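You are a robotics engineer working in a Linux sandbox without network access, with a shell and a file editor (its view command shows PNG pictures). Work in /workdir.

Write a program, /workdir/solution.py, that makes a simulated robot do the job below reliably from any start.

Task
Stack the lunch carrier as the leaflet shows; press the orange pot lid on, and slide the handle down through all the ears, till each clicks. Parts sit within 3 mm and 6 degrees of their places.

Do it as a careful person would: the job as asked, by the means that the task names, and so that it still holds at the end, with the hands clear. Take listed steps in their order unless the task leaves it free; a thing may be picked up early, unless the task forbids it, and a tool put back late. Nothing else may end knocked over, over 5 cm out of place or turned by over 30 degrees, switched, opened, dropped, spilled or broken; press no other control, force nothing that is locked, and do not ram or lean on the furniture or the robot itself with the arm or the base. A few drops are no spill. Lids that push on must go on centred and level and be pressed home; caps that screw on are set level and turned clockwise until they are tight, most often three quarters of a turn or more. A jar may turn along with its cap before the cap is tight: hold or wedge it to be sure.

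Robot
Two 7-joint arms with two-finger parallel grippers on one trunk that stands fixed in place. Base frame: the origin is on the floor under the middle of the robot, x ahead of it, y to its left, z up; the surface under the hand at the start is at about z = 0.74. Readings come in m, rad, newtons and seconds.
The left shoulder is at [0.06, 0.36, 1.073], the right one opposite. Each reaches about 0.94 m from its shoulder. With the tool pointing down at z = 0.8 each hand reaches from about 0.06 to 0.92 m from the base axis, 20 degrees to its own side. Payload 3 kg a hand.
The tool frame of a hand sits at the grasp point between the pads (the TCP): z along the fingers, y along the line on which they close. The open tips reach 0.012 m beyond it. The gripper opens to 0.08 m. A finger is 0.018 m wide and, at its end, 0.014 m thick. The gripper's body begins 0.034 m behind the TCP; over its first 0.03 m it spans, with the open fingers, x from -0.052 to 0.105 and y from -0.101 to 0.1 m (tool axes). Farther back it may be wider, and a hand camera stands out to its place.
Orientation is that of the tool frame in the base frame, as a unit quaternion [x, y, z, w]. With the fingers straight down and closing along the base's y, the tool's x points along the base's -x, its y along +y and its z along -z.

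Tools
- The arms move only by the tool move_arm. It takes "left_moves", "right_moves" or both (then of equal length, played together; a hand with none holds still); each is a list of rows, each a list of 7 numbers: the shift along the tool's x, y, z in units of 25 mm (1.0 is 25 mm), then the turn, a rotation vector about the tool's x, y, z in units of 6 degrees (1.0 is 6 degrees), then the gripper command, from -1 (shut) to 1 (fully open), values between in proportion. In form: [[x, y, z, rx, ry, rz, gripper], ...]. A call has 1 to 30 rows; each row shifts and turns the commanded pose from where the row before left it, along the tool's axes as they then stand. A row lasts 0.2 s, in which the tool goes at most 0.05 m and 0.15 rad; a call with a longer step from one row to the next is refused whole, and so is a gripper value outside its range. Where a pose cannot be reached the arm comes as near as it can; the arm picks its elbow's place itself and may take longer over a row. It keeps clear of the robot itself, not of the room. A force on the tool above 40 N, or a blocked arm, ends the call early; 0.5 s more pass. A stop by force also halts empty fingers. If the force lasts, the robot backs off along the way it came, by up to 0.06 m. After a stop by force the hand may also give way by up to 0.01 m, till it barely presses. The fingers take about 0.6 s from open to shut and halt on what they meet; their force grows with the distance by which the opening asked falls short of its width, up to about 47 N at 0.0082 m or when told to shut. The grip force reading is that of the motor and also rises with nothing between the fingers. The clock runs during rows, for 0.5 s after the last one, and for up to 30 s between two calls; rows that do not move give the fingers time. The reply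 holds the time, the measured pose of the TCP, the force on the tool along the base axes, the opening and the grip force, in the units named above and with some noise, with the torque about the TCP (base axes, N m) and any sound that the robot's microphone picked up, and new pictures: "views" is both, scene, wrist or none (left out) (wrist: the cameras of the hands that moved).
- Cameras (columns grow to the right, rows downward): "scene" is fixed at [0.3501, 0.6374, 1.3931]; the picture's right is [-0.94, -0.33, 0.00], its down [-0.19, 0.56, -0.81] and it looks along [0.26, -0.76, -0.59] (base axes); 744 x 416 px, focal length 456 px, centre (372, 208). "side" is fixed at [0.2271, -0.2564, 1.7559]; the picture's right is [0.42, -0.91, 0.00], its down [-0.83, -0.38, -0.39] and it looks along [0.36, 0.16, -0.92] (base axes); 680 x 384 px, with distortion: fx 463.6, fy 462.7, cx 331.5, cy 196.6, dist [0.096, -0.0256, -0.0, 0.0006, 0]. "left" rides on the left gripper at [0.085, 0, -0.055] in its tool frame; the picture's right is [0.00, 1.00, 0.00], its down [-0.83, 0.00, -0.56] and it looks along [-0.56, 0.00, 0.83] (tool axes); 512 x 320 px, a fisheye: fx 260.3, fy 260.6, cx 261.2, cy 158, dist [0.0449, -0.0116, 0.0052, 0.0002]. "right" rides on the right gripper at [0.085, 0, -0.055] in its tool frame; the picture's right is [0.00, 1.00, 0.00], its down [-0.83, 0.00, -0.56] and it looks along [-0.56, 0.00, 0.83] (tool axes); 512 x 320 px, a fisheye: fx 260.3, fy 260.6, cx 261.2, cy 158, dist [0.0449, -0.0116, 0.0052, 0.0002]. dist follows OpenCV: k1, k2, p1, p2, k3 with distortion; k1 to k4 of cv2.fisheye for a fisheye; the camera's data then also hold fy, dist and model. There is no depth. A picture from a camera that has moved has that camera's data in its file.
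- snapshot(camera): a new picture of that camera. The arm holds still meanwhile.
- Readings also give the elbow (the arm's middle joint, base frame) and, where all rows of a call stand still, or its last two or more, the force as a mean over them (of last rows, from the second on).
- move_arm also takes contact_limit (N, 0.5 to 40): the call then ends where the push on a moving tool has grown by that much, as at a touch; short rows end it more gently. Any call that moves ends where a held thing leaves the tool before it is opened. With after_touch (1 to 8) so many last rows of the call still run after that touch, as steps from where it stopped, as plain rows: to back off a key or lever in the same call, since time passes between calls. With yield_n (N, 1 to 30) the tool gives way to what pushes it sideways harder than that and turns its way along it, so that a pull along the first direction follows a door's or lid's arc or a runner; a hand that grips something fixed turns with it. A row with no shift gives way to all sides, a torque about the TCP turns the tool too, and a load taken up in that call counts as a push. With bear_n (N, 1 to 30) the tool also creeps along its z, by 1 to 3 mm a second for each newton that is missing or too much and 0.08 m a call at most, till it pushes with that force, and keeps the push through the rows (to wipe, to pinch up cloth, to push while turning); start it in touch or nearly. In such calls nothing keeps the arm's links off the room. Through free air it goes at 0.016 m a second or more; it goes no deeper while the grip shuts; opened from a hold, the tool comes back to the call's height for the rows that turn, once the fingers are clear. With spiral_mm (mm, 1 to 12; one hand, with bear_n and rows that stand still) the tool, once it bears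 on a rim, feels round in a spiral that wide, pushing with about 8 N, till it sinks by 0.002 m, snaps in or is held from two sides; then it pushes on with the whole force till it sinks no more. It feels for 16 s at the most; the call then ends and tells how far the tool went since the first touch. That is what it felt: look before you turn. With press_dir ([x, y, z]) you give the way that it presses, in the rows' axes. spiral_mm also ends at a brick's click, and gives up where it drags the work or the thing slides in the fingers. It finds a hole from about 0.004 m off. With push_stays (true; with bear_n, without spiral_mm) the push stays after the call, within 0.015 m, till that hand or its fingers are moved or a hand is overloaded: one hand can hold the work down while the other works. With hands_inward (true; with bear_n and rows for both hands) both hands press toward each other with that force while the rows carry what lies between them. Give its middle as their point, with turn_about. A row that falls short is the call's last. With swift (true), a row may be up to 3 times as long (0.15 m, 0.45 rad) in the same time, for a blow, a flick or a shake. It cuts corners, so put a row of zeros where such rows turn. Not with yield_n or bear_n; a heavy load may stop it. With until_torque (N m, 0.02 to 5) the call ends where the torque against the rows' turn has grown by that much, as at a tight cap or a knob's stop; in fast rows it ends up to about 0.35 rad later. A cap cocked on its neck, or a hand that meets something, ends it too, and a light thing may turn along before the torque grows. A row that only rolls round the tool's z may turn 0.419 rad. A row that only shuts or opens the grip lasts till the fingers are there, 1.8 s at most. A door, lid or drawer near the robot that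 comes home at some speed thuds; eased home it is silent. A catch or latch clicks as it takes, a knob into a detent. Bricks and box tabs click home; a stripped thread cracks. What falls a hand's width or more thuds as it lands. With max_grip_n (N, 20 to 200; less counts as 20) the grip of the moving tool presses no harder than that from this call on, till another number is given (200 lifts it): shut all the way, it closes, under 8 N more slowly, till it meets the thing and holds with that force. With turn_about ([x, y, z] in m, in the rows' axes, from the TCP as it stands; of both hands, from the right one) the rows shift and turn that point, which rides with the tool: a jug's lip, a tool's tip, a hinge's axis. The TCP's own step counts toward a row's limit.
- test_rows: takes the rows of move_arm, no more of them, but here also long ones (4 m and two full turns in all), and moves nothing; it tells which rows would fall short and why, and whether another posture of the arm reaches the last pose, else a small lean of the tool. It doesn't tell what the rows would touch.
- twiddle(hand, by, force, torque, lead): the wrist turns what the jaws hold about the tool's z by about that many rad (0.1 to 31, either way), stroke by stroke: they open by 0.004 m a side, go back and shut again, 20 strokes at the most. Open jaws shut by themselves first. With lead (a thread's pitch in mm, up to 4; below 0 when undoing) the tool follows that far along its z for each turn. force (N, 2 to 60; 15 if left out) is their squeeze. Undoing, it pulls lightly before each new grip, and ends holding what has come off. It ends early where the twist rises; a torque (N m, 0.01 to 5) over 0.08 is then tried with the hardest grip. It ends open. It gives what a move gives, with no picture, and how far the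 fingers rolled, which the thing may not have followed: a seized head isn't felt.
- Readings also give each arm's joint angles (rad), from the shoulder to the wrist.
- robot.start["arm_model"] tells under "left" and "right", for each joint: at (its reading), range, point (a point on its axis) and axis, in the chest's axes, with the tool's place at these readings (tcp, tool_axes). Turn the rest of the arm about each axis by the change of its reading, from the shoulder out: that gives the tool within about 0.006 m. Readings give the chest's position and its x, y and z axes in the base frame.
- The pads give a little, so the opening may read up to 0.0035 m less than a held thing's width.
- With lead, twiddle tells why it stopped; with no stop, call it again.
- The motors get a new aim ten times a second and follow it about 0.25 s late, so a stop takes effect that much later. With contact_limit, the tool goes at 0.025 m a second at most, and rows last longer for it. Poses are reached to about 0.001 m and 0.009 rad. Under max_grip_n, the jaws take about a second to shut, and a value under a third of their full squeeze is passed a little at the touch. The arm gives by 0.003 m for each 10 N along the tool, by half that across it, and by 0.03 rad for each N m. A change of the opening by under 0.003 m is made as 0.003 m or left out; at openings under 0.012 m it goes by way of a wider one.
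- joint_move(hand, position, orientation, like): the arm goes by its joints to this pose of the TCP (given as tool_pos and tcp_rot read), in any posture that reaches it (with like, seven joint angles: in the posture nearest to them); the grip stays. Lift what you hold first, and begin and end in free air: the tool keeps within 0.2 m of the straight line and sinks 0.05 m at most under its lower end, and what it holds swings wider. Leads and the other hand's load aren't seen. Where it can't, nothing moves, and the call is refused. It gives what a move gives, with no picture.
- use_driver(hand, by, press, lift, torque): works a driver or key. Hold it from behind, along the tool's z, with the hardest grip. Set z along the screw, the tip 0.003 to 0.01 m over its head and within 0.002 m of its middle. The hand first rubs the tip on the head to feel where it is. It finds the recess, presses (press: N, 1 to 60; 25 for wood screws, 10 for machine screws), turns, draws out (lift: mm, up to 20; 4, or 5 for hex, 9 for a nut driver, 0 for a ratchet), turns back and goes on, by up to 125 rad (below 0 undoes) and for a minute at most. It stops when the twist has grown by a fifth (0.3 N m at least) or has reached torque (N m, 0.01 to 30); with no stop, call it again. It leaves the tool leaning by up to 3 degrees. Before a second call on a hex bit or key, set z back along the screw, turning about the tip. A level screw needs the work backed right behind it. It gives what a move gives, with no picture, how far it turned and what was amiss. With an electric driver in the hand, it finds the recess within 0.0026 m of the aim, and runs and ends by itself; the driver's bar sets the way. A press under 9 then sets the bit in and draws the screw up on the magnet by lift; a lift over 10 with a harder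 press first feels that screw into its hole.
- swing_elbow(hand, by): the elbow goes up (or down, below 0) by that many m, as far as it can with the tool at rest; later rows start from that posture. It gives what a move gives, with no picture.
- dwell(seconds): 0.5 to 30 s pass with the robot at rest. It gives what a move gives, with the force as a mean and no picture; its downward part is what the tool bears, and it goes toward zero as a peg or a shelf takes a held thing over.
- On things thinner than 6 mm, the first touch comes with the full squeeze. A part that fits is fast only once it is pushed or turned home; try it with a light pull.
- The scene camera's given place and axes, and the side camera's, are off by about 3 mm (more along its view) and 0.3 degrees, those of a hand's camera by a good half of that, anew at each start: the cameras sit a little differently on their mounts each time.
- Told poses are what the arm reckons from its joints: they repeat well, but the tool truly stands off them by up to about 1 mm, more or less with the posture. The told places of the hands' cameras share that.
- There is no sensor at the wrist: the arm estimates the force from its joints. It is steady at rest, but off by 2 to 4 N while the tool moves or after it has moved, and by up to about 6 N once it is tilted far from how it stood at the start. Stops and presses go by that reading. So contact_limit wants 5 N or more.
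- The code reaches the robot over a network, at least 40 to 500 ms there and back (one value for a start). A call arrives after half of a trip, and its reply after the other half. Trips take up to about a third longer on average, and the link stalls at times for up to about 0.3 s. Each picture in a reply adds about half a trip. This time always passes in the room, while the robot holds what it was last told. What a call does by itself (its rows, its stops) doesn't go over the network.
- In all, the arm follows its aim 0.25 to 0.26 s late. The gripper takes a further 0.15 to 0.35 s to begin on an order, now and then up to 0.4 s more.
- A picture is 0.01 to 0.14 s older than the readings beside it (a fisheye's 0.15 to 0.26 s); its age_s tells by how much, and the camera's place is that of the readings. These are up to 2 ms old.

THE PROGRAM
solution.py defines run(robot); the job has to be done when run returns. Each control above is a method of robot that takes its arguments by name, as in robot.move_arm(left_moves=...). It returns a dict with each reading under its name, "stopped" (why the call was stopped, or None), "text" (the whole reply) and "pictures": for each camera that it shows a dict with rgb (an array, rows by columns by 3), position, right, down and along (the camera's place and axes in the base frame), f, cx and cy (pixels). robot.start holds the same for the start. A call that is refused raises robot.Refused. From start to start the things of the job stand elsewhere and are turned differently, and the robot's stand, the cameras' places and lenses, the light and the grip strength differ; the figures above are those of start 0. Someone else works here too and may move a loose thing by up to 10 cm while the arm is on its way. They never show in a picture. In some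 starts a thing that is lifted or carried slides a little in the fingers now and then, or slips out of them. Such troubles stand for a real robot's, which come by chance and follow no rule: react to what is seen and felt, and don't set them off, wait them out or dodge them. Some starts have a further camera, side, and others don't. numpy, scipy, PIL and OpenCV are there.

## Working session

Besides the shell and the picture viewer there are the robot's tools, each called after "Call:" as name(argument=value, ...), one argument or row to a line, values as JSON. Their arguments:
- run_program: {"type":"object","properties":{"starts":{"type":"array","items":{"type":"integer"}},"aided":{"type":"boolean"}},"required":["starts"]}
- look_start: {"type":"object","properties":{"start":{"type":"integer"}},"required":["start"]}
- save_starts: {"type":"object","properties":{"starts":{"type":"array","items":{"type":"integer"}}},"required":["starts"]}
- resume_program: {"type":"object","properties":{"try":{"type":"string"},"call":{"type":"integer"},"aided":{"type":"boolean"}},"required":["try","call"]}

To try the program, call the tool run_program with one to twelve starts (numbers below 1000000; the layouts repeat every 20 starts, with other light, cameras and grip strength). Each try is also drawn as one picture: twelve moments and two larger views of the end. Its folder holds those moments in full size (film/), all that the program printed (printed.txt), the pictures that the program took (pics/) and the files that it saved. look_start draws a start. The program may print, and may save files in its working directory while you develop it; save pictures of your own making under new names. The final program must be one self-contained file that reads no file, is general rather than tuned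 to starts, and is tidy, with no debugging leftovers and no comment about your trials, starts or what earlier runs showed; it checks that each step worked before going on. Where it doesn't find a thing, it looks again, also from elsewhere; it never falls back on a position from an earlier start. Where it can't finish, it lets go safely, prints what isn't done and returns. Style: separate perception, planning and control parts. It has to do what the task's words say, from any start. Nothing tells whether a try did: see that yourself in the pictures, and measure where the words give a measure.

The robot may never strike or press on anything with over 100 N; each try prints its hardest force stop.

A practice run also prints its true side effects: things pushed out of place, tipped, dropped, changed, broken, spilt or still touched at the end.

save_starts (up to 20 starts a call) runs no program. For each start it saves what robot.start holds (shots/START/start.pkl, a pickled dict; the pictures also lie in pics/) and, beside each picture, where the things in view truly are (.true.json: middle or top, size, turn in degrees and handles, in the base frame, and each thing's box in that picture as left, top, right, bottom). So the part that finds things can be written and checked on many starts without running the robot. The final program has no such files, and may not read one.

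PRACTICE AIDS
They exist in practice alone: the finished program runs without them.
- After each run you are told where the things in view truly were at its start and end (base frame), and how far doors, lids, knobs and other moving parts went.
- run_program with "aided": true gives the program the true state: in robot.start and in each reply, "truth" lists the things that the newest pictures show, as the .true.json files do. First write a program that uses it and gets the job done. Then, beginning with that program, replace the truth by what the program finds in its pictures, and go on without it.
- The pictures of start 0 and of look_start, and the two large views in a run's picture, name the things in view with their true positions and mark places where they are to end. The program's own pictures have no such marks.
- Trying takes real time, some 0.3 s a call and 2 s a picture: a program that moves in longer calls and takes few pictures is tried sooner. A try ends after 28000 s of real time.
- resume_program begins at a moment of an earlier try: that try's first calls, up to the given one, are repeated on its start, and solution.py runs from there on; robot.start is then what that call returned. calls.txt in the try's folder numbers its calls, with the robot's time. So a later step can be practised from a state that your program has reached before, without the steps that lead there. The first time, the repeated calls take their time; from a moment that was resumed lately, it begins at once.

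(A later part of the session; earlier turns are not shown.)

```bash
cd /workdir && sed -n '/yellow inner lid: FORCED/,/add red/p' runs/023_start13/log.txt | grep -v "free_hands\|survey\|search [^yso]\|found level\|route" | cut -c1-130;  for s in 10 12 13; do sed -n '/handle: FORCED/,$p' runs/023_start$s/log.txt | cut -c1-130| grep -v feel; done
```

```text
PRINT Setback with the yellow inner lid: FORCED.
     fit #138 green tin sup 0.79 sh 1.00 g [0] d [ 0.3 -0.  -0.8  0.  -0.  -0.4] z 799.4
     search yellow inner lid 0.03 {} [ 701.5 -252.3  752.5]
     search yellow inner lid 0.48 {'on_board': False} [ 681.1 -153.4  823.4]
     search yellow inner lid 0.03 {'on_board': False} [ 710.  -253.4  740.1]
     fit #141 yellow inner lid sup 0.64 sh 1.00 g [0] d [ 3.  -1.9 -0.3  4.6  0.3  0. ] z 823.2
#141 take right yellow inner lid
   feel #142 False [ 0.2 -0.7 -0.7  0.2  0.2  0.3] F [0.5, -0.9, 3.3] z 871.9
     fit #143 yellow inner lid sup 0.49 sh 0.84 g [0] d [ 1.  -0.9  2.   1.6  1.4 -0. ] z 825.2
PRINT Setback with the yellow inner lid: the yellow inner lid has moved.
     fit #155 green tin sup 0.82 sh 1.00 g [0] d [-0.1  0.4 -0.4 -0.  -0.  -0.4] z 799.8
     search yellow inner lid 0.03 {} [ 700.3 -251.9  752.3]
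     search yellow inner lid 0.46 {'on_board': False} [ 680.8 -153.   823.2]
     search yellow inner lid 0.03 {'on_board': False} [ 709.4 -253.   740. ]
     fit #158 yellow inner lid sup 0.57 sh 0.86 g [0] d [ 5.4 -5.9 -0.9  7.   3.   0. ] z 822.9
#158 take right yellow inner lid
   feel #159 False [-0.4  0.4  0.2  0.  -0.4  0.1] F [-0.3, 1.6, 2.4] z 870.6
     fit #160 yellow inner lid sup 0.57 sh 0.87 g [0] d [-2.2  0.1  2.4  1.4 -0.8  0. ] z 825.5
   feel #162 False [-0.2  0.1 -0.   0.  -0.1  0.1] F [-0.1, 0.0, 0.7] z 843.5
   shut 0.0207 35.8
#165 put_in_stack right
     fit #169 yellow inner lid sup 0.98 sh 0.74 g [0] d [-5.   1.3  1.1 -0.4 -3.8 -0. ] z 887.0
     fit #169 green tin sup 0.83 sh 0.40 g [0] d [ 0.1 -0.   0.   0.   0.   0.1] z 800.2
   feel #170 False [ 0.1  0.8 -0.2  0.2  0.2  0.1] F [1.0, 1.0, 2.2] z 878.1
     fit #171 yellow inner lid sup 0.98 sh 0.74 g [0] d [-0.1 -0.   0.   0.  -0.1 -0. ] z 861.4
     fit #171 green tin sup 0.71 sh 0.42 g [0] d [ 0.1 -0.  -0.   0.   0.  -0. ] z 800.1
   feel #172 False [-0.3 -0.1 -0.1  0.1  0.1  0. ] F [2.4, 2.2, 2.7] z 872.9
   feel #173 False [-0.4 -0.5 -3.6 -0.4 -0.1  0. ] F [0.7, -1.0, 6.6] z 845.9
   seated? yellow inner lid True [ 0.3 -1.2  2.1  0.4 -0.2 -0. ] from base [ 0.5 -0.6 -0. ]
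   seated? yellow inner lid False [-3.7 -0.3 -0.6  0.1  1.1  0. ] from base [-3.4  0.6 -0. ]
PRINT Setback with the yellow inner lid: the yellow inner lid did not stay in its seat.
     fit #188 green tin sup 0.81 sh 1.00 g [0] d [-3.4 -0.1 -0.3 -0.  -0.  -2. ] z 799.9
     search yellow inner lid 0.05 {} [ 678.4 -105.5  751.8]
     search yellow inner lid 0.46 {'on_board': False} [ 677.1 -153.   823.7]
     search yellow inner lid 0.03 {'on_board': False} [ 689.9 -253.5  734.3]
     fit #191 yellow inner lid sup 0.86 sh 0.82 g [0] d [-0.7 -3.1  0.9  6.1 -2.  -0. ] z 825.0
#191 take right yellow inner lid
   feel #192 False [ 0.4 -0.3  0.5 -0.2  0.2 -0.1] F [0.2, 2.1, 0.7] z 872.5
     fit #193 yellow inner lid sup 0.88 sh 0.56 g [0] d [-0.5 -0.2  0.7  0.7 -0.5 -0. ] z 825.8
   feel #195 False [-0.3  0.6  0.7 -0.1 -0.2 -0.1] F [1.3, -0.2, 1.9] z 843.1
   shut 0.0211 35.8
#198 put_in_stack right
     fit #202 yellow inner lid sup 0.99 sh 0.74 g [0] d [-0.7 -0.2  1.2 -0.5 -0.2  0. ] z 887.6
     fit #202 green tin sup 0.85 sh 0.51 g [0] d [-3.5  0.1 -0.   0.  -0.  -0.7] z 800.2
   stack moved [-3.5  0.1 -0.   0.  -0.  -0.7]
   feel #203 False [ 0.3 -0.4  0.1  0.1  0.1 -0.1] F [1.5, 0.9, 0.3] z 877.4
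     fit #204 yellow inner lid sup 0.99 sh 0.74 g [0] d [-0.1 -0.1  0.  -0.  -0.   0. ] z 861.1
     fit #204 green tin sup 0.76 sh 0.52 g [0] d [ 0.  -0.1 -0.   0.  -0.  -0.8] z 800.1
   feel #205 False [ 0.3 -0.1  0.3  0.   0.2 -0.1] F [0.6, 0.6, 0.9] z 872.2
   feel #206 False [-0.9 -0.4 -1.3 -0.  -0.1  0.3] F [1.1, -0.4, 4.2] z 843.3
   seated? yellow inner lid True [ 0.7 -0.3 -0.2  0.1 -0.  -0. ] from base [ 0.9  0.2 -0.3]
   seated? yellow inner lid True [ 0.2 -0.8 -0.2  0.   0.3  0. ] from base [ 0.4 -0.2 -0. ]
#209 add red tin
PRINT Setback with the handle: FORCED.
#657 free_hands
#660 survey
     fit #670 cream top lid sup 0.87 sh 1.00 g [0] d [-0.   0.5 -0.8 -0.   0.  -0. ] z 895.1
     search handle 0.20 {} [606.2 -50.7 761.7]
     fit #670 handle sup 0.57 sh 0.84 g [] d [ -0.1   2.2 -21.8  -1.8  -1.   -0.4] z 968.1
   found level 751.9 missing []
#672 press_home right handle
   shut 0.0 26.0
   #675 stopped in row 8 (right hand): the force on the tool changed by as muc
   #678 None heard: snap
#680 free_hands
PRINT The carrier is stacked; pot lid and handle clicked.
PRINT Setback with the handle: FORCED.
#455 free_hands
#458 survey
     fit #468 cream top lid sup 0.78 sh 0.96 g [0] d [-0.3  0.8 -0.4 -0.  -0.  -0. ] z 895.7
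     search handle 0.14 {} [ 570.5 -148.3  762.3]
     fit #468 handle sup 0.49 sh 0.82 g [] d [  0.1   2.1 -22.1   0.6  -0.9  -0.1] z 968.0
   found level 751.6 missing []
#470 press_home right handle
   shut 0.0 24.3
   #473 stopped in row 8 (right hand): the force on the tool changed by as muc
   #477 None heard: snap
#479 free_hands
PRINT The carrier is stacked; pot lid and handle clicked.
PRINT Setback with the handle: FORCED.
#473 free_hands
#476 survey
     fit #486 cream top lid sup 0.90 sh 1.00 g [0] d [ 1.4  0.2 -0.6 -0.  -0.  -0. ] z 895.6
     search handle 0.13 {} [767.5 -28.2 769.3]
     fit #486 handle sup 0.60 sh 0.87 g [] d [  2.8   1.5 -22.2  -1.2   1.7   1.2] z 968.0
   found level 752.1 missing []
#488 press_home right handle
   shut 0.0 28.0
   #491 stopped in row 9 (right hand): the force on the tool changed by as muc
   #495 None heard: snap
#497 free_hands
PRINT The carrier is stacked; pot lid and handle clicked.
```

```bash
cd /workdir && ls && wc -l src/*.py && cat build.sh && cat src/10_head.py src/20_shapes.py
```

```text
build.sh
camlib.py
dev.py
drift.py
ed.py
force_a.py
hd.py
hooks.py
kin.py
lib_dev.py
mont.py
pics
rp.py
runs
shots
show.py
slips.py
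solution.py
src
start0
t1.py
t10.py
t11.py
t12.py
t13.py
t14.py
t15.py
t16.py
t17.py
t18.py
t19.py
t2.py
t20.py
t21.py
t22.py
t23.py
t24.py
t25.py
t26.py
t27.py
t28.py
t29.py
t3.py
t30.py
t31.py
t4.py
t5.py
t6.py
t7.py
t8.py
t9.py
td.py
tmp
tools_a.py
tools_b.py
  118 src/10_head.py
  272 src/20_shapes.py
  204 src/30_view.py
  186 src/40_find.py
  174 src/45_scene.py
  301 src/50_plan.py
  136 src/60_hand.py
  292 src/70_job.py
 1683 total
#!/bin/sh
cd /workdir; if [ "$1" = final ]; then cat src/*.py > solution.py; else cat src/*.py hooks.py $1 > solution.py; fi; python -c "import solution"
"""Stacks the lunch carrier in the leaflet's order and slides its handle home.

The file has four parts: geometry and the shapes of the parts, perception (hand
cameras), planning (reach, grasps, free spots) and control (hands and steps).
Poses are 4x4 matrices in the base frame; units are m, rad and N.
"""
import contextlib
import re
from collections import namedtuple

import cv2
import numpy as np
from scipy.spatial.transform import Rotation


class Setback(Exception):
    """A step did not go as planned; it can be tried again after a new look."""


class Slip(Setback):
    """A part has slipped out of the fingers, through no fault of the plan."""


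# =============================================================================
# Geometry
# =============================================================================

X, Y, Z = np.eye(3)
deg = np.radians


def frame(position=(0, 0, 0), rotation=None):
    pose = np.eye(4)
    pose[:3, 3] = position
    if rotation is not None:
        pose[:3, :3] = rotation
    return pose


def shift(x=0.0, y=0.0, z=0.0):
    return frame((x, y, z))


def turn(axis, angle=1.0):
    return frame(rotation=Rotation.from_rotvec(np.multiply(axis, angle)).as_matrix())


def inverse(pose):
    return frame(-pose[:3, :3].T @ pose[:3, 3], pose[:3, :3].T)


def apply(pose, points):
    return np.asarray(points) @ pose[:3, :3].T + pose[:3, 3]


def rotvec(pose):
    return Rotation.from_matrix(pose[:3, :3]).as_rotvec()


def nudged(pose, twist):
    """The pose shifted by twist[:3] and turned about its origin by twist[3:], in its own axes."""
    return pose @ shift(*twist[:3]) @ turn(twist[3:])


def twist_between(a, b):
    step = inverse(a) @ b
    return np.r_[step[:3, 3], rotvec(step)]


def raised(pose, height):
    return shift(z=height) @ pose


def at_height(pose, height):
    return raised(pose, height - pose[2, 3])


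def upright(position, yaw=0.0):
    return frame(position) @ turn(Z, yaw)


def pointing_down(position, yaw=0.0):
    """A tool pose with the fingers down; at yaw 0 the hand's camera looks ahead."""
    return upright(position, yaw) @ turn(Y, np.pi)


def yaw_of(pose):
    """The heading of a part or tool, taken from its y axis."""
    return np.arctan2(-pose[0, 1], pose[1, 1])


def tilt_of(pose):
    return np.arccos(np.clip(pose[2, 2], -1, 1))


def wrap(angle, period=2 * np.pi):
    return (angle + period / 2) % period - period / 2


def flat_distance(a, b):
    return float(np.linalg.norm(a[:2, 3] - b[:2, 3]))


def agree(a, b, distance, angle=np.pi):
    """Whether two poses lie this close, in place and in the turn between them."""
    twist = twist_between(a, b)
    return np.linalg.norm(twist[:3]) < distance and np.linalg.norm(twist[3:]) < angle


def radial(angles):
    return np.stack([np.cos(angles), np.sin(angles), np.zeros_like(angles)], -1)


def box_corners(low, high):
    return np.array([[x, y, z] for x in (low[0], high[0]) for y in (low[1], high[1])
                     for z in (low[2], high[2])])


# =============================================================================
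# The parts: their measures and the edges that they show to a camera
# =============================================================================

# Colour weights: the weighted sum of R, G and B is high on a surface of that colour.
RED = np.array([1.0, -1.0, 0.0])
GREEN = np.array([-1.0, 1.0, 0.0])
YELLOW = np.array([0.35, 0.35, -0.7])
ORANGE = np.array([0.7, 0.0, -0.7])
LIGHT = np.array([0.25, 0.25, 0.15])
DARK = -2 * LIGHT
STEEL = np.zeros(3)  # mirrors its surroundings: any change of colour counts as its edge


def edge_points(points, along, inward, colour):
    """Rows of 12 numbers: a point, the edge's direction, the way to the coloured side, its colour."""
    return np.hstack([np.broadcast_to(a, np.shape(points)) for a in (points, along, inward, colour)])


def line_edge(start, end, inward, colour, spacing=0.003):
    start, end = np.asarray(start, float), np.asarray(end, float)
    length = np.linalg.norm(end - start)
    count = max(2, int(length / spacing))
    steps = (np.arange(count) + 0.5) / count
    return edge_points(start + steps[:, None] * (end - start), (end - start) / length, inward, colour)


def circle_edge(eye, radius, height, colour, side="all", coloured_outside=False):
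    """A circle round the z axis, or the arc of it that is "near" to or "far" from the eye."""
    out = radial(np.linspace(0, 2 * np.pi, int(40 + 1200 * radius), endpoint=False))
    if side != "all":
        out = out[(out @ eye > radius) == (side == "near")]
    return edge_points(radius * out + height * Z, np.cross(Z, out), out if coloured_outside else -out, colour)


def cylinder_outline(eye, radius, low, high, colour):
    edges = [circle_edge(eye, radius, high, colour, "far"), circle_edge(eye, radius, low, colour, "near")]
    distance = np.hypot(eye[0], eye[1])
    if distance > 1.1 * radius and high - low > 0.008:
        for sign in (-1, 1):
            out = radial(np.arctan2(eye[1], eye[0]) + sign * np.arccos(radius / distance))
            edges.append(line_edge(radius * out + low * Z, radius * out + high * Z, -out, colour, 0.004))
    return np.vstack(edges)


def box_edges(eye, low, high, colour, spacing=0.004, rounding=0.0):
    """The edges of a box: its outline, and of steel also the creases."""
    low, high = np.add(low, rounding), np.subtract(high, rounding)
    edges = [np.zeros((0, 12))]
    for axis in range(3):
        a, b = (axis + 1) % 3, (axis + 2) % 3
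        for end_a, sign_a in ((low, -1), (high, 1)):
            for end_b, sign_b in ((low, -1), (high, 1)):
                faces_seen = int(sign_a * (eye[a] - end_a[a]) > 0) + int(sign_b * (eye[b] - end_b[b]) > 0)
                if faces_seen == 1 or (faces_seen == 2 and not colour.any()):
                    start, end, inward = low.copy(), high.copy(), np.zeros(3)
                    start[[a, b]] = end[[a, b]] = end_a[a], end_b[b]
                    inward[[a, b]] = -sign_a, -sign_b
                    aside = np.cross(end - start, eye - start)
                    bulge = -rounding * np.sign(aside @ inward) * aside / np.linalg.norm(aside)
                    edges.append(line_edge(start + bulge, end + bulge, inward, colour, spacing))
    return np.vstack(edges)


Patch = namedtuple("Patch", "hue points normals")  # spots of one hue on a part or beside it
Cylinder = namedtuple("Cylinder", "radius low high")


def ring_patch(hue, radius, height, facing=0, count=12):
    """Spots on a circle, on a face that looks up (facing 0), outward (1) or inward (-1)."""
    out = radial(np.linspace(0, 2 * np.pi, count, endpoint=False))
    return Patch(hue, radius * out + height * Z, facing * out if facing else np.tile(Z, (count, 1)))


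def row_patch(hue, start, end, count=9):
    """Spots on a line, on a face that looks along y."""
    return Patch(hue, np.linspace(start, end, count), np.tile(Y, (count, 1)))


def hidden_by(cylinder, eye, points):
    """Which sight lines from the eye to the points cross the wall or the floor of a cylinder."""
    ray = points - eye
    a = np.maximum((ray[:, :2] ** 2).sum(1), 1e-12)
    b = ray[:, :2] @ eye[:2]
    square = b * b - a * (eye[:2] @ eye[:2] - cylinder.radius ** 2)
    hidden = np.zeros(len(points), bool)
    for sign in (-1, 1):
        t = (-b + sign * np.sqrt(np.maximum(square, 0))) / a
        z = eye[2] + t * ray[:, 2]
        hidden |= (square > 0) & (t > 0) & (t < 0.985) & (z > cylinder.low) & (z < cylinder.high)
    t = (cylinder.low - eye[2]) / np.where(abs(ray[:, 2]) > 1e-9, ray[:, 2], 1e-9)
    on_floor = np.linalg.norm(eye[:2] + t[:, None] * ray[:, :2], axis=1) < cylinder.radius
    return hidden | (on_floor & (t > 0) & (t < 0.985))


def flower_edges(radius, height, colour):
    """The petals' rims of the flowers that stand every 45 degrees between a tin's ears."""
    centre, petal, rim = (a.ravel() for a in np.meshgrid(deg([45, 90, 135, 225, 270, 315]),
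                                                        deg(np.arange(0, 360, 60)), deg([-50, -17, 17, 50])))
    spot = 0.0058 * radial(petal) + 0.0034 * radial(petal + rim)
    out = radial(centre + spot[:, 0] / radius)
    away = np.cos(petal + rim)[:, None] * np.cross(Z, out) + np.sin(petal + rim)[:, None] * Z
    return edge_points(radius * out + (height + spot[:, 1:2]) * Z, np.cross(out, away), -away, colour)


class RoundPart:
    """A part that is round about its z axis, with its origin in the middle of its foot."""

    has_ears = False
    clearness = 0.9  # the share of its edges that a good picture shows

    def __init__(self, name, hue, colour):
        self.name, self.hue, self.colour = name, hue, colour

    def __repr__(self):
        return self.name

    def edges(self, eye):
        return self.outline(eye)

    def look_alikes(self, pose):
        """The poses near this one that a fit may mistake for each other."""
        return [pose]


class Tin(RoundPart):
    """A tin, with its ears on its x axis."""

    radius, height, inner_radius, foot = 0.055, 0.054, 0.0531, 0.0076
    ear_reach, ear_half_width, ear_low, ear_high = 0.0705, 0.0127, 0.0255, 0.0415
    solids = [Cylinder(radius, foot, height)]
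    has_ears, clearness = True, 0.82

    def __init__(self, name, hue, colour):
        super().__init__(name, hue, colour)
        self.flowers = flower_edges(self.radius, 0.031, -LIGHT if hue == "cream" else LIGHT)
        self.patches = [ring_patch(hue, self.radius, 0.013, 1), ring_patch(hue, self.radius, 0.047, 1),
                        ring_patch("cream", self.inner_radius, 0.047, -1), ring_patch("board", 0.064, 0, 1)]

    def outline(self, eye):
        return np.vstack([cylinder_outline(eye, self.radius, self.foot, self.height, self.colour),
                          circle_edge(eye, self.inner_radius, self.height, self.colour, "near", True)])

    def flowers_seen(self, eye):
        sight = eye - self.flowers[:, :3]
        facing = (sight[:, :2] * self.flowers[:, :2]).sum(1) / self.radius
        return self.flowers[facing > 0.12 * np.linalg.norm(sight, axis=1)]

    def edges(self, eye):
        edges = [self.outline(eye), self.flowers_seen(eye)]
        if self.hue != "cream":  # the colour reaches a little way down the cream inside
            edges.append(circle_edge(eye, self.inner_radius, self.height - 0.0019, self.colour, "far", True))
        return np.vstack(edges)

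    def marks(self, eye):
        """The edges that tell how the tin is turned: those of its flowers and ears."""
        ears = []
        for sign in (-1, 1):
            near, far = sorted((sign * self.radius, sign * self.ear_reach))
            low, high = (near, -self.ear_half_width, self.ear_low), (far, self.ear_half_width, self.ear_high)
            ears.append(box_edges(eye, low, high, STEEL))
        ears = np.vstack(ears)
        clear_of_wall = abs(ears[:, 0]) > self.radius + 0.0015
        behind = hidden_by(Cylinder(self.radius + 0.001, 0, self.height), eye, ears[:, :3])
        return np.vstack([ears[clear_of_wall & ~behind], self.flowers_seen(eye)])


class InnerLid(RoundPart):
    radius, height, thickness, knob_radius = 0.0515, 0.019, 0.0030, 0.0105
    solids = [Cylinder(radius, 0, thickness), Cylinder(knob_radius, thickness, height)]
    patches = [ring_patch("yellow", 0.045, thickness), ring_patch("yellow", 0.025, thickness),
               ring_patch("board", 0.059, 0)]

    def outline(self, eye):
        return cylinder_outline(eye, self.radius, 0.0004, self.thickness, self.colour)


class TopLid(RoundPart):
    radius, height, foot, brim, knob_radius, knob_low = 0.055, 0.033, 0.0068, 0.008, 0.0107, 0.0164
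    solids = [Cylinder(radius, foot, brim), Cylinder(knob_radius, knob_low, height)]
    patches = [ring_patch("cream", 0.047, brim), ring_patch("cream", 0.030, 0.012),
               ring_patch("dark", 0.004, 0.028, count=4), ring_patch("board", 0.064, 0)]

    def outline(self, eye):
        return np.vstack([cylinder_outline(eye, self.radius, self.foot, self.brim, self.colour),
                          cylinder_outline(eye, self.knob_radius, self.knob_low, self.height - 0.0022, DARK)])


class Pot(RoundPart):
    radius, height, inner_radius = 0.019, 0.0275, 0.0163
    solids = [Cylinder(radius, 0, height)]
    patches = [ring_patch("cream", radius, 0.014, 1), ring_patch("sambal", 0.005, 0.021, count=4),
               ring_patch("board", 0.027, 0, 1)]

    def outline(self, eye):
        return np.vstack([cylinder_outline(eye, self.radius, 0.0009, self.height, self.colour),
                          circle_edge(eye, self.inner_radius, self.height, -RED, "near", True)])

    def rim(self, eye):
        """The edges that still show when the pot stands in the shade of a tin."""
        return np.vstack([circle_edge(eye, self.radius, self.height, self.colour),
                          circle_edge(eye, self.inner_radius, self.height, -RED, "near", True)])


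class PotLid(RoundPart):
    radius, height = 0.0213, 0.0115
    solids = [Cylinder(radius, 0, height)]
    patches = [ring_patch("orange", 0.016, height), ring_patch("board", 0.034, 0)]

    def outline(self, eye):
        return cylinder_outline(eye, self.radius, 0, self.height, self.colour)


class Handle:
    """The strap handle. Origin: the middle of its grip; x along the grip, the legs along -z."""

    name, has_ears, solids, clearness = "handle", False, [], 0.72
    half_span, strap, half_width, leg_length = 0.0625, 0.003, 0.007, 0.192
    grip, rounding = np.array([0.0385, 0.0075, 0.009]), 0.0015  # half measures, and the radius of its corners
    patches = [row_patch("dark", (-0.033, 0.005, 0), (0.033, 0.005, 0)),
               row_patch("strip", (half_span, 0.002, -0.02), (half_span, 0.002, -0.18)),
               row_patch("strip", (-half_span, 0.002, -0.02), (-half_span, 0.002, -0.18)),
               row_patch("board", (0, -0.0075, -0.03), (0, -0.0075, -0.18))]

    def __repr__(self):
        return self.name

    def edges(self, eye):
        """The outline of the grip, both edges of the strap's bright narrow face, and its far edge."""
        edges = [box_edges(eye, -self.grip, self.grip, DARK, spacing=0.002, rounding=self.rounding)]
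        half, front = self.strap / 2, np.sign(eye[1]) * self.half_width * Y
        for sign in (-1, 1):
            corner = sign * self.half_span * X
            leg = np.array([corner + (0.010 - self.leg_length) * Z, corner - half * Z])
            shoulder = np.array([sign * self.grip[0] * X, corner])
            for ends, across, spacing in ((leg, X, 0.007), (shoulder, Z, 0.001)):
                seen = np.sign((eye - corner) @ across) * across
                for out, face, colour in ((across, front, LIGHT), (-across, front, LIGHT), (seen, -front, STEEL)):
                    edges.append(line_edge(*(ends + half * out + face), -out, colour, spacing))
        return np.vstack(edges)

    outline = edges

    def look_alikes(self, pose):
        """The legs do not tell how far the handle lies along them, and the grip's shadow is as dark as the grip."""
        return [pose @ shift(z=along) for along in np.arange(-0.024, 0.025, 0.006)]


CREAM_TIN = Tin("cream tin", "cream", LIGHT)
GREEN_TIN = Tin("green tin", "green", GREEN)
RED_TIN = Tin("red tin", "red", RED)
INNER_LID = InnerLid("yellow inner lid", "yellow", YELLOW)
TOP_LID = TopLid("cream top lid", "cream", LIGHT)
POT = Pot("sambal pot", "cream", LIGHT)
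POT_LID = PotLid("orange pot lid", "orange", ORANGE)
HANDLE = Handle()
INNER_PARTS = (INNER_LID, POT, POT_LID)  # these end up inside a tin

# The leaflet, step by step: what each part rests on, and how high its origin lies over that
# part's origin, once it is seated and when it first meets the rim or the ears that take it.
Seat = namedtuple("Seat", "support height entry")
SEATS = {GREEN_TIN: Seat(CREAM_TIN, 0.048, 0.054),
         INNER_LID: Seat(GREEN_TIN, 0.027, 0.054),
         RED_TIN: Seat(GREEN_TIN, 0.048, 0.054),
         POT: Seat(RED_TIN, 0.0063, 0.018),
         POT_LID: Seat(POT, 0.0213, 0.0275),
         TOP_LID: Seat(RED_TIN, 0.048, 0.054),
         HANDLE: Seat(RED_TIN, 0.122, Tin.ear_high + Handle.leg_length)}

BOARD_THICKNESS = 0.012
```

```bash
cd /workdir && cat src/30_view.py src/40_find.py
```

```text
# =============================================================================
# Perception
# =============================================================================

def gripper_blocks(opening):
    """Corners (tool frame) of convex blocks that cover the gripper as its own camera sees it."""
    blocks = [box_corners((-0.02, y, -0.045), (0.02, y + 0.02, -0.034)) for y in np.arange(-0.1, 0.09, 0.02)]
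    for sign in (-1, 1):
        place = shift(y=sign * opening / 2) @ np.diag([1, sign, 1, 1])
        pad = box_corners((-0.0095, -0.0005, -0.007), (0.0095, 0.0155, 0.0125))
        bend = box_corners((-0.011, 0.008, -0.008), (0.011, 0.016, -0.006))
        root = box_corners((-0.011, 0.012, -0.036), (0.011, 0.028, -0.022))
        blocks += [apply(place, pad), apply(place, np.vstack([bend, root]))]
    return blocks


def finger_edges(opening):
    """The edges of the white fingers (tool frame) on the side that faces the camera."""
    lines = [((0.01456, -0.0035), (0.01456, 0.0085), -Y), ((0.00954, -0.0035), (0.00954, 0.0085), Y),
             ((0.01630, -0.0061), (0.02563, -0.0199), -Y), ((0.00957, -0.0079), (0.01816, -0.0209), Y),
             ((0.01100, 0.0100), (0.01360, 0.0100), -Z)]  # from the pad's face outward, and along the finger
    edges = []
    for sign in (-1, 1):
        for start, end, inward in lines:
            ends = [(0.0084, sign * (opening / 2 + out), z) for out, z in (start, end)]
            edges.append(line_edge(*ends, inward * [1, sign, 1], LIGHT, 0.0007))
    return np.vstack(edges)


def camera_pose(picture):
    u, _, vt = np.linalg.svd(np.array([picture["right"], picture["down"], picture["along"]], float).T)
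    return frame(picture["position"], u @ vt)


class View:
    """A picture of a hand camera.

    `in_tool` is the camera's told pose in the tool frame, `mount` the correction of that pose,
    which all pictures of one camera share.
    """

    def __init__(self, picture, tool_position, in_tool, mount, opening):
        self.rgb = cv2.GaussianBlur(np.asarray(picture["rgb"], np.float32), (0, 0), 0.7)
        self.tool = frame(tool_position, (camera_pose(picture) @ inverse(in_tool))[:3, :3])
        self.told = self.tool @ in_tool
        self.focal = np.array([picture["f"], picture.get("fy", picture["f"])])
        self.centre = np.array([picture["cx"], picture["cy"]])
        self.distortion = np.array(picture.get("dist", np.zeros(4)), float)[:4]
        self.opening, self.mount = opening, mount
        self.load = []  # what the hand holds in this picture, with its pose
        self._free = None

    @property
    def pose(self):
        return nudged(self.told, self.mount)

    def pixels(self, points):
        local = apply(inverse(self.pose), points)
        off_axis = np.hypot(local[..., 0], local[..., 1]) + 1e-12
        angle = np.arctan2(off_axis, local[..., 2])
        bent = angle * np.polyval([*self.distortion[::-1], 1], angle ** 2)
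        return local[..., :2] * (bent / off_axis)[..., None] * self.focal + self.centre

    def sample(self, pixels):
        """The picture's colours at a 2D array of positions between its pixels."""
        pixels = pixels.astype(np.float32)
        return cv2.remap(self.rgb, pixels[..., 0], pixels[..., 1], cv2.INTER_LINEAR)

    def nearest(self, points):
        """The rows and columns of the pixels that are nearest to the points' images."""
        pixels = np.clip(self.pixels(points).round(), 0, np.array(self.rgb.shape[1::-1]) - 1).astype(int)
        return pixels[..., 1], pixels[..., 0]

    @property
    def free(self):
        """True where the picture shows the room, False on the gripper and at the border."""
        if self._free is None:
            mask = np.ones(self.rgb.shape[:2], np.uint8)
            for block in gripper_blocks(self.opening):
                fine = (block[:, None] + np.linspace(0, 1, 9)[:, None, None, None] * (block - block[:, None]))
                outline = np.clip(self.pixels(apply(self.tool, fine.reshape(-1, 3))), -2000, 2000)
                cv2.fillConvexPoly(mask, cv2.convexHull(outline.round().astype(np.int32)), 0)
            mask = cv2.erode(mask, np.ones((7, 7), np.uint8), borderType=cv2.BORDER_CONSTANT, borderValue=0)
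            self._free = mask.astype(bool)
        return self._free

    def shows(self, points, others=()):
        """Which points are in the picture and hidden neither by the gripper nor by other parts."""
        seen = self.free[self.nearest(points)]
        eye = self.pose[:3, 3]
        for part, pose in [*others, *self.load]:
            into = inverse(pose)
            for solid in part.solids:
                padded = Cylinder(solid.radius + 0.001, solid.low, solid.high)
                seen &= ~hidden_by(padded, apply(into, eye), apply(into, points))
        return seen


def edge_profiles(view, edges, pose, offsets):
    """The strength of each model edge in the picture, at offsets (px) across it.

    Also gives how far each point would move across its edge (px) for each metre it is shifted.
    """
    points = apply(pose, edges[:, :3])
    pixels = view.pixels(points)
    slopes = np.stack([view.pixels(points + 1e-5 * axis) - pixels for axis in np.eye(3)], -1) / 1e-5
    along = np.einsum("nij,nj->ni", slopes, edges[:, 3:6] @ pose[:3, :3].T)
    inward = np.einsum("nij,nj->ni", slopes, edges[:, 6:9] @ pose[:3, :3].T)
    along /= np.linalg.norm(along, axis=1, keepdims=True) + 1e-9
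    across = along[:, ::-1] * [1, -1]
    across *= np.where((across * inward).sum(1) < 0, -1, 1)[:, None]
    line = pixels[:, None] + offsets[None, :, None] * across[:, None]
    change = sum(view.sample(line + 0.75 * across[:, None] + k * along[:, None])
                 - view.sample(line - 0.75 * across[:, None] + k * along[:, None]) for k in (-1, 0, 1)) / 4.5
    colour = edges[:, 9:12]
    strength = np.where(colour.any(1)[:, None], np.einsum("nkc,nc->nk", change, colour),
                        np.linalg.norm(change, axis=2) / 1.7)
    return strength, np.einsum("ni,nij->nj", across, slopes)


EDGE_LEVEL = 2.0  # grey levels per pixel at which an edge counts half


def match_edges(view, edges, pose, reach):
    """For each model edge point: the offset (px) of the picture's edge, a weight, and the slope."""
    offsets = np.arange(-reach - 0.5, reach + 0.51, 0.5)
    strength, slopes = edge_profiles(view, edges, pose, offsets)
    before, middle, after = strength[:, :-2], strength[:, 1:-1], strength[:, 2:]
    peaks = np.where((middle > before) & (middle >= after), np.maximum(middle, 0), 0)
    best = (np.sqrt(peaks) * np.exp(-0.5 * (offsets[1:-1] / reach) ** 2)).argmax(1)
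    before, middle, after, peak = (a[np.arange(len(best)), best] for a in (before, middle, after, peaks))
    fine = 0.25 * (after - before) / np.maximum(2 * middle - before - after, 1e-6)
    return offsets[1:-1][best] + np.clip(fine, -0.25, 0.25), peak ** 2 / (peak ** 2 + EDGE_LEVEL ** 2), slopes


def twist_rows(pose, points, slopes):
    """How the points move across their edges when they ride with a twist of the pose."""
    local = slopes @ pose[:3, :3]
    return np.hstack([local, np.cross(apply(inverse(pose), points), local)])


class Track:
    """A shape that is being fitted to pictures, held loosely (by `spread`) at its expected pose."""

    def __init__(self, edges_of, pose, views, spread, others=(), behind_gripper=True):
        self.edges_of, self.expected, self.pose, self.views = edges_of, pose, pose, views
        self.spread, self.others, self.behind_gripper = np.asarray(spread, float), others, behind_gripper
        self.support = self.share = 0.0

    def visible_edges(self, view, pose):
        edges = self.edges_of(apply(inverse(pose), view.pose[:3, 3]))
        if not self.behind_gripper:
            return edges, 1.0
        seen = view.shows(apply(pose, edges[:, :3]), self.others)
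        return edges[seen], seen.mean() if len(seen) else 0.0

    def measure(self, reach):
        """Offsets, weights and their slopes by the shape's and by the camera's twist."""
        found, self.share = [np.zeros((0, 14))], 0.0
        for view in self.views:
            edges, share = self.visible_edges(view, self.pose)
            self.share = max(self.share, share)
            if len(edges) > 3:
                offsets, weights, slopes = match_edges(view, edges, self.pose, reach)
                points = apply(self.pose, edges[:, :3])
                found.append(np.column_stack([offsets, weights, twist_rows(self.pose, points, slopes),
                                              -twist_rows(view.pose, points, slopes)]))
        found = np.vstack(found)
        self.support = float(np.mean(found[:, 1] * (abs(found[:, 0]) < 1.2))) if len(found) else 0.0
        return found


MOUNT_SPREAD = np.array([0.002] * 3 + [0.004] * 3)


def fit(tracks, reaches=(8, 5, 3, 2), mount=None):
    """Moves the tracks (and the camera's mount, if given) until their edges lie on the pictures'."""
    size = 6 * len(tracks) + 6
    for reach in reaches:
        data, blocks = [], []
        for index, track in enumerate(tracks):
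            data.append(track.measure(reach))
            block = np.zeros((len(data[-1]), size))
            block[:, 6 * index:6 * index + 6] = data[-1][:, 2:8]
            if mount is not None:
                block[:, -6:] = data[-1][:, 8:]
            blocks.append(block)
        (offsets, weights), rows = np.vstack(data)[:, :2].T, np.vstack(blocks)
        stiffness = np.concatenate([t.spread for t in tracks] + [MOUNT_SPREAD]) ** -2
        strayed = np.concatenate([twist_between(t.expected, t.pose) for t in tracks]
                                 + [np.zeros(6) if mount is None else mount])
        step = np.zeros(size)
        for scale in np.geomspace(reach, max(0.5, reach / 5), 5):
            robust = weights / (1 + ((offsets - rows @ step) / scale) ** 2) ** 2
            step = np.linalg.solve(rows.T @ (rows * robust[:, None]) + np.diag(stiffness),
                                   rows.T @ (robust * offsets) - stiffness * strayed)
        for index, track in enumerate(tracks):
            track.pose = nudged(track.pose, step[6 * index:6 * index + 6])
        if mount is not None:
            mount += step[-6:]
    for track in tracks:
        track.measure(2)




def calibrate(views):
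    """Corrects the mount of the views' camera so that the fingers show where they are."""
    tracks = [Track(lambda eye, view=view: finger_edges(view.opening), view.tool, [view], np.full(6, 1e-6),
                    behind_gripper=False) for view in views]
    fit(tracks, (14, 10, 6, 3, 2), views[0].mount)
    return min(track.support for track in tracks)


# Ranges of log(R/G), log(G/B) and log brightness, each taken against the colour of the board.
HUES = {"board": ((-0.10, -0.10, -1.2), (0.10, 0.12, 0.5)),
        "cream": ((0.01, 0.06, -0.5), (0.26, 0.32, 3)),
        "green": ((-3, 0.15, -1.5), (-0.3, 3, 3)),
        "yellow": ((0.05, 0.8, -0.3), (0.5, 6, 3)),
        "red": ((0.65, -0.4, -1.2), (4, 0.3, 3)),
        "sambal": ((0.6, 0.05, -0.6), (2, 0.9, 3)),
        "orange": ((0.45, 0.6, 0.0), (1.0, 3, 3)),
        "dark": ((-0.2, -0.2, -4), (0.2, 0.2, -0.38))}

WORK_GRID = np.mgrid[0.28:0.96:0.005, -0.72:0.56:0.005].transpose(1, 2, 0)
WORK_AREA = WORK_GRID.reshape(-1, 2)
WORK_MIDDLE = np.mgrid[0.50:0.70:0.005, -0.50:0.15:0.005].transpose(1, 2, 0).reshape(-1, 2)


def colour_measures(rgb):
    logs = np.log(rgb + 1.0)
    return np.stack([logs[..., 0] - logs[..., 1], logs[..., 1] - logs[..., 2], logs.max(-1)], -1)


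def hue_maps(view, level):
    """For each hue, and for narrow strips, a map of where the picture shows it.

    The board is the commonest colour in the middle of the work area.
    """
    points = np.column_stack([WORK_MIDDLE, np.full(len(WORK_MIDDLE), level)])
    colours = view.rgb[view.nearest(points[view.shows(points)])]
    measures = colour_measures(colours)
    tint = np.median(measures[:, :2], axis=0)
    for width in (0.2, 0.1, 0.06):
        alike = np.linalg.norm(measures[:, :2] - tint, axis=1) < width
        tint = np.median(measures[alike, :2], axis=0) if alike.any() else tint
    board = np.median(colours[alike] if alike.any() else colours, axis=0)
    measures = colour_measures((view.rgb + 1) * 100 / (board + 1) - 1) - [0, 0, np.log(100)]
    maps = {hue: ((measures > low) & (measures < high)).all(-1) for hue, (low, high) in HUES.items()}
    maps["cream"] &= ~maps["dark"]
    maps["board"] &= ~maps["cream"]
    brightness = np.clip(60 * measures[..., 2] + 128, 0, 255).astype(np.uint8)
    maps["strip"] = cv2.dilate(cv2.absdiff(brightness, cv2.medianBlur(brightness, 21)), np.ones((3, 3))) > 12
    return maps


def patch_share(patch, poses, views, maps):
    """For each of many poses of a part: the share of the patch's visible spots that show its hue."""
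    turns = poses[:, :3, :3].transpose(0, 2, 1)
    points, normals = patch.points @ turns + poses[:, None, :3, 3], patch.normals @ turns
    hits, count = np.zeros(len(poses)), np.zeros(len(poses))
    for view, hues in zip(views, maps):
        sight, pixels = view.pose[:3, 3] - points, view.nearest(points)
        seen = view.free[pixels] & ((sight * normals).sum(-1) > 0.2 * np.linalg.norm(sight, axis=-1))
        hits += (seen & hues[patch.hue][pixels]).sum(1)
        count += seen.sum(1)
    return hits / (count + 1)


def lying(part, position, yaw=0.0):
    """The pose of a part that rests on a level surface at this position."""
    if part is HANDLE:
        return upright(np.add(position, (0, 0, HANDLE.grip[1])), yaw) @ turn(X, np.pi / 2)
    return upright(position, yaw)


def loose_spread(part, place=0.02, height=0.0005, tilt=0.001, yaw=0.2):
    """How far a part that lies about may be off its expected pose, in the part's own axes."""
    if part is HANDLE:
        return np.array([place, height, place, tilt, yaw, tilt])
    return np.array([place, place, height, tilt, tilt, yaw])


def places_round(pose, reach):
    """Places on a level grid round the pose."""
    steps = np.arange(-reach, reach + 0.001, 0.005)
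    return pose[:3, 3] + np.array([(x, y, 0) for x in steps for y in steps if np.hypot(x, y) <= reach])


def likely_poses(part, patches, places, views, maps):
    """The best few poses of the part at these places by its colours, each with its match from 0 to 1."""
    yaws = [0.0]
    if part is HANDLE:
        darkness = np.mean([hues["dark"][view.nearest(places + 0.012 * Z)] for view, hues in zip(views, maps)], 0)
        places, yaws = places[darkness > 0.3], deg(np.arange(0, 360, 3))
    found = []
    for yaw in yaws:
        poses, match = np.tile(lying(part, (0, 0, 0), yaw), (len(places), 1, 1)), np.ones(len(places))
        poses[:, :3, 3] += places
        for patch in patches:
            share = patch_share(patch, poses, views, maps)
            poses, match = poses[share > 0.15], (match * share)[share > 0.15]
        found += zip(poses, match ** (1 / len(patches)))
    best = []
    for pose, match in sorted(found, key=lambda pair: -pair[1]):
        if len(best) < 5 and all(flat_distance(pose, other) > 0.02 for other, _ in best):
            best.append((pose, match))
    return best


def search(part, places, spread, views, maps, others, on_board=True):
    """Looks for a part at these places. Gives a score from 0 to about 1 and the pose that earns it."""
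    patches = [patch for patch in part.patches if on_board or patch.hue != "board"]
    found = [(0.0, None)]
    for guess, match in likely_poses(part, patches, places, views, maps):
        for pose in part.look_alikes(guess):
            track = Track(part.outline, pose, views, spread, others)
            fit([track], (10, 8, 5, 3, 2))
            found.append((match * track.support / part.clearness, track.pose))
    return max(found, key=lambda pair: pair[0])


def turned_right(tin, pose, views, others, span=90):
    """The tin's pose, turned about its axis by up to `span` degrees to where its ears and flowers show best."""
    def evidence(turned):
        track, strengths = Track(tin.marks, turned, views, None, others), [np.zeros(1)]
        for view in views:
            edges = track.visible_edges(view, turned)[0]
            if len(edges):
                strengths.append(edge_profiles(view, edges, turned, np.array([-0.7, 0, 0.7]))[0].max(1))
        strengths = np.concatenate(strengths)
        return np.mean(strengths / (abs(strengths) + 3 * EDGE_LEVEL))

    return max((pose @ turn(Z, angle) for angle in deg(np.arange(-span, span, 2))), key=evidence)


def board_outline(views, maps, level, parts):
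    """The corners of the board: of the patch of its colour on and round which the parts stand."""
    points = np.column_stack([WORK_AREA, np.full(len(WORK_AREA), level)])
    votes = sum(view.shows(points, parts) * (2 * hues["board"][view.nearest(points)] - 1)
                for view, hues in zip(views, maps))
    middles = cv2.convexHull(np.float32([pose[:2, 3] for _, pose in parts]))
    inside = np.array([cv2.pointPolygonTest(middles, tuple(spot), True) for spot in WORK_AREA])
    cells = ((votes > 0) & (inside > -0.14)).reshape(WORK_GRID.shape[:2]).astype(np.uint8)
    labels = cv2.connectedComponents(cv2.morphologyEx(cells, cv2.MORPH_OPEN, np.ones((4, 4))))[1].ravel()
    on_board = np.isin(labels, labels[(inside > 0.01) & (labels > 0)])
    return cv2.convexHull(np.vstack([np.float32(WORK_AREA[on_board]), middles[:, 0]]))


def refit(part, guesses, views, others):
    """Fits a part to the pictures from each guess (a pose and its spread) in turn, until one fits well."""
    def fitted(pose, spread):
        track = Track(part.outline, pose, views, spread, others)
        fit([track], (12, 8, 5, 3))
        track.edges_of = part.edges
        fit([track], (6, 3, 2, 1.5))
        return track

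    best = None
    for guess, spread in guesses:
        track = max((fitted(pose, spread) for pose in part.look_alikes(guess)), key=lambda track: track.support)
        if best is None or track.support > best.support + 0.03:
            best = track
        if best.support > 0.85 * part.clearness:
            break
    return best


def is_sound(track, part):
    """Whether enough of the part's edges are in view and were found."""
    return track.share > 0.2 and track.support > 0.6 * part.clearness


def held_pose(part, expected, view, others):
    """The pose of a held part in the tool frame, or None if the picture does not show it near there.

    It may have sunk in the fingers or swung about the line on which they close.
    """
    if part is HANDLE:
        spread = [0.0001, 0.003, 0.003, 0.05, 0.001, 0.001]
    else:
        tilt = 0.03 if part.radius > 0.04 else 0.01
        spread = [0.002, 0.002, 0.002, tilt, tilt, 0.03]
    poses = [raised(view.tool @ expected, -sunk) for sunk in (0, 0.006, 0.012, 0.018)]
    poses += [view.tool @ turn(Y, swing) @ expected for swing in deg([7, -7, 15, -15])]
    track = refit(part, [(pose, spread) for pose in poses], [view], others)
    if not is_sound(track, part):
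        return None
    view.load = [(part, track.pose)]
    return inverse(view.tool) @ track.pose
```

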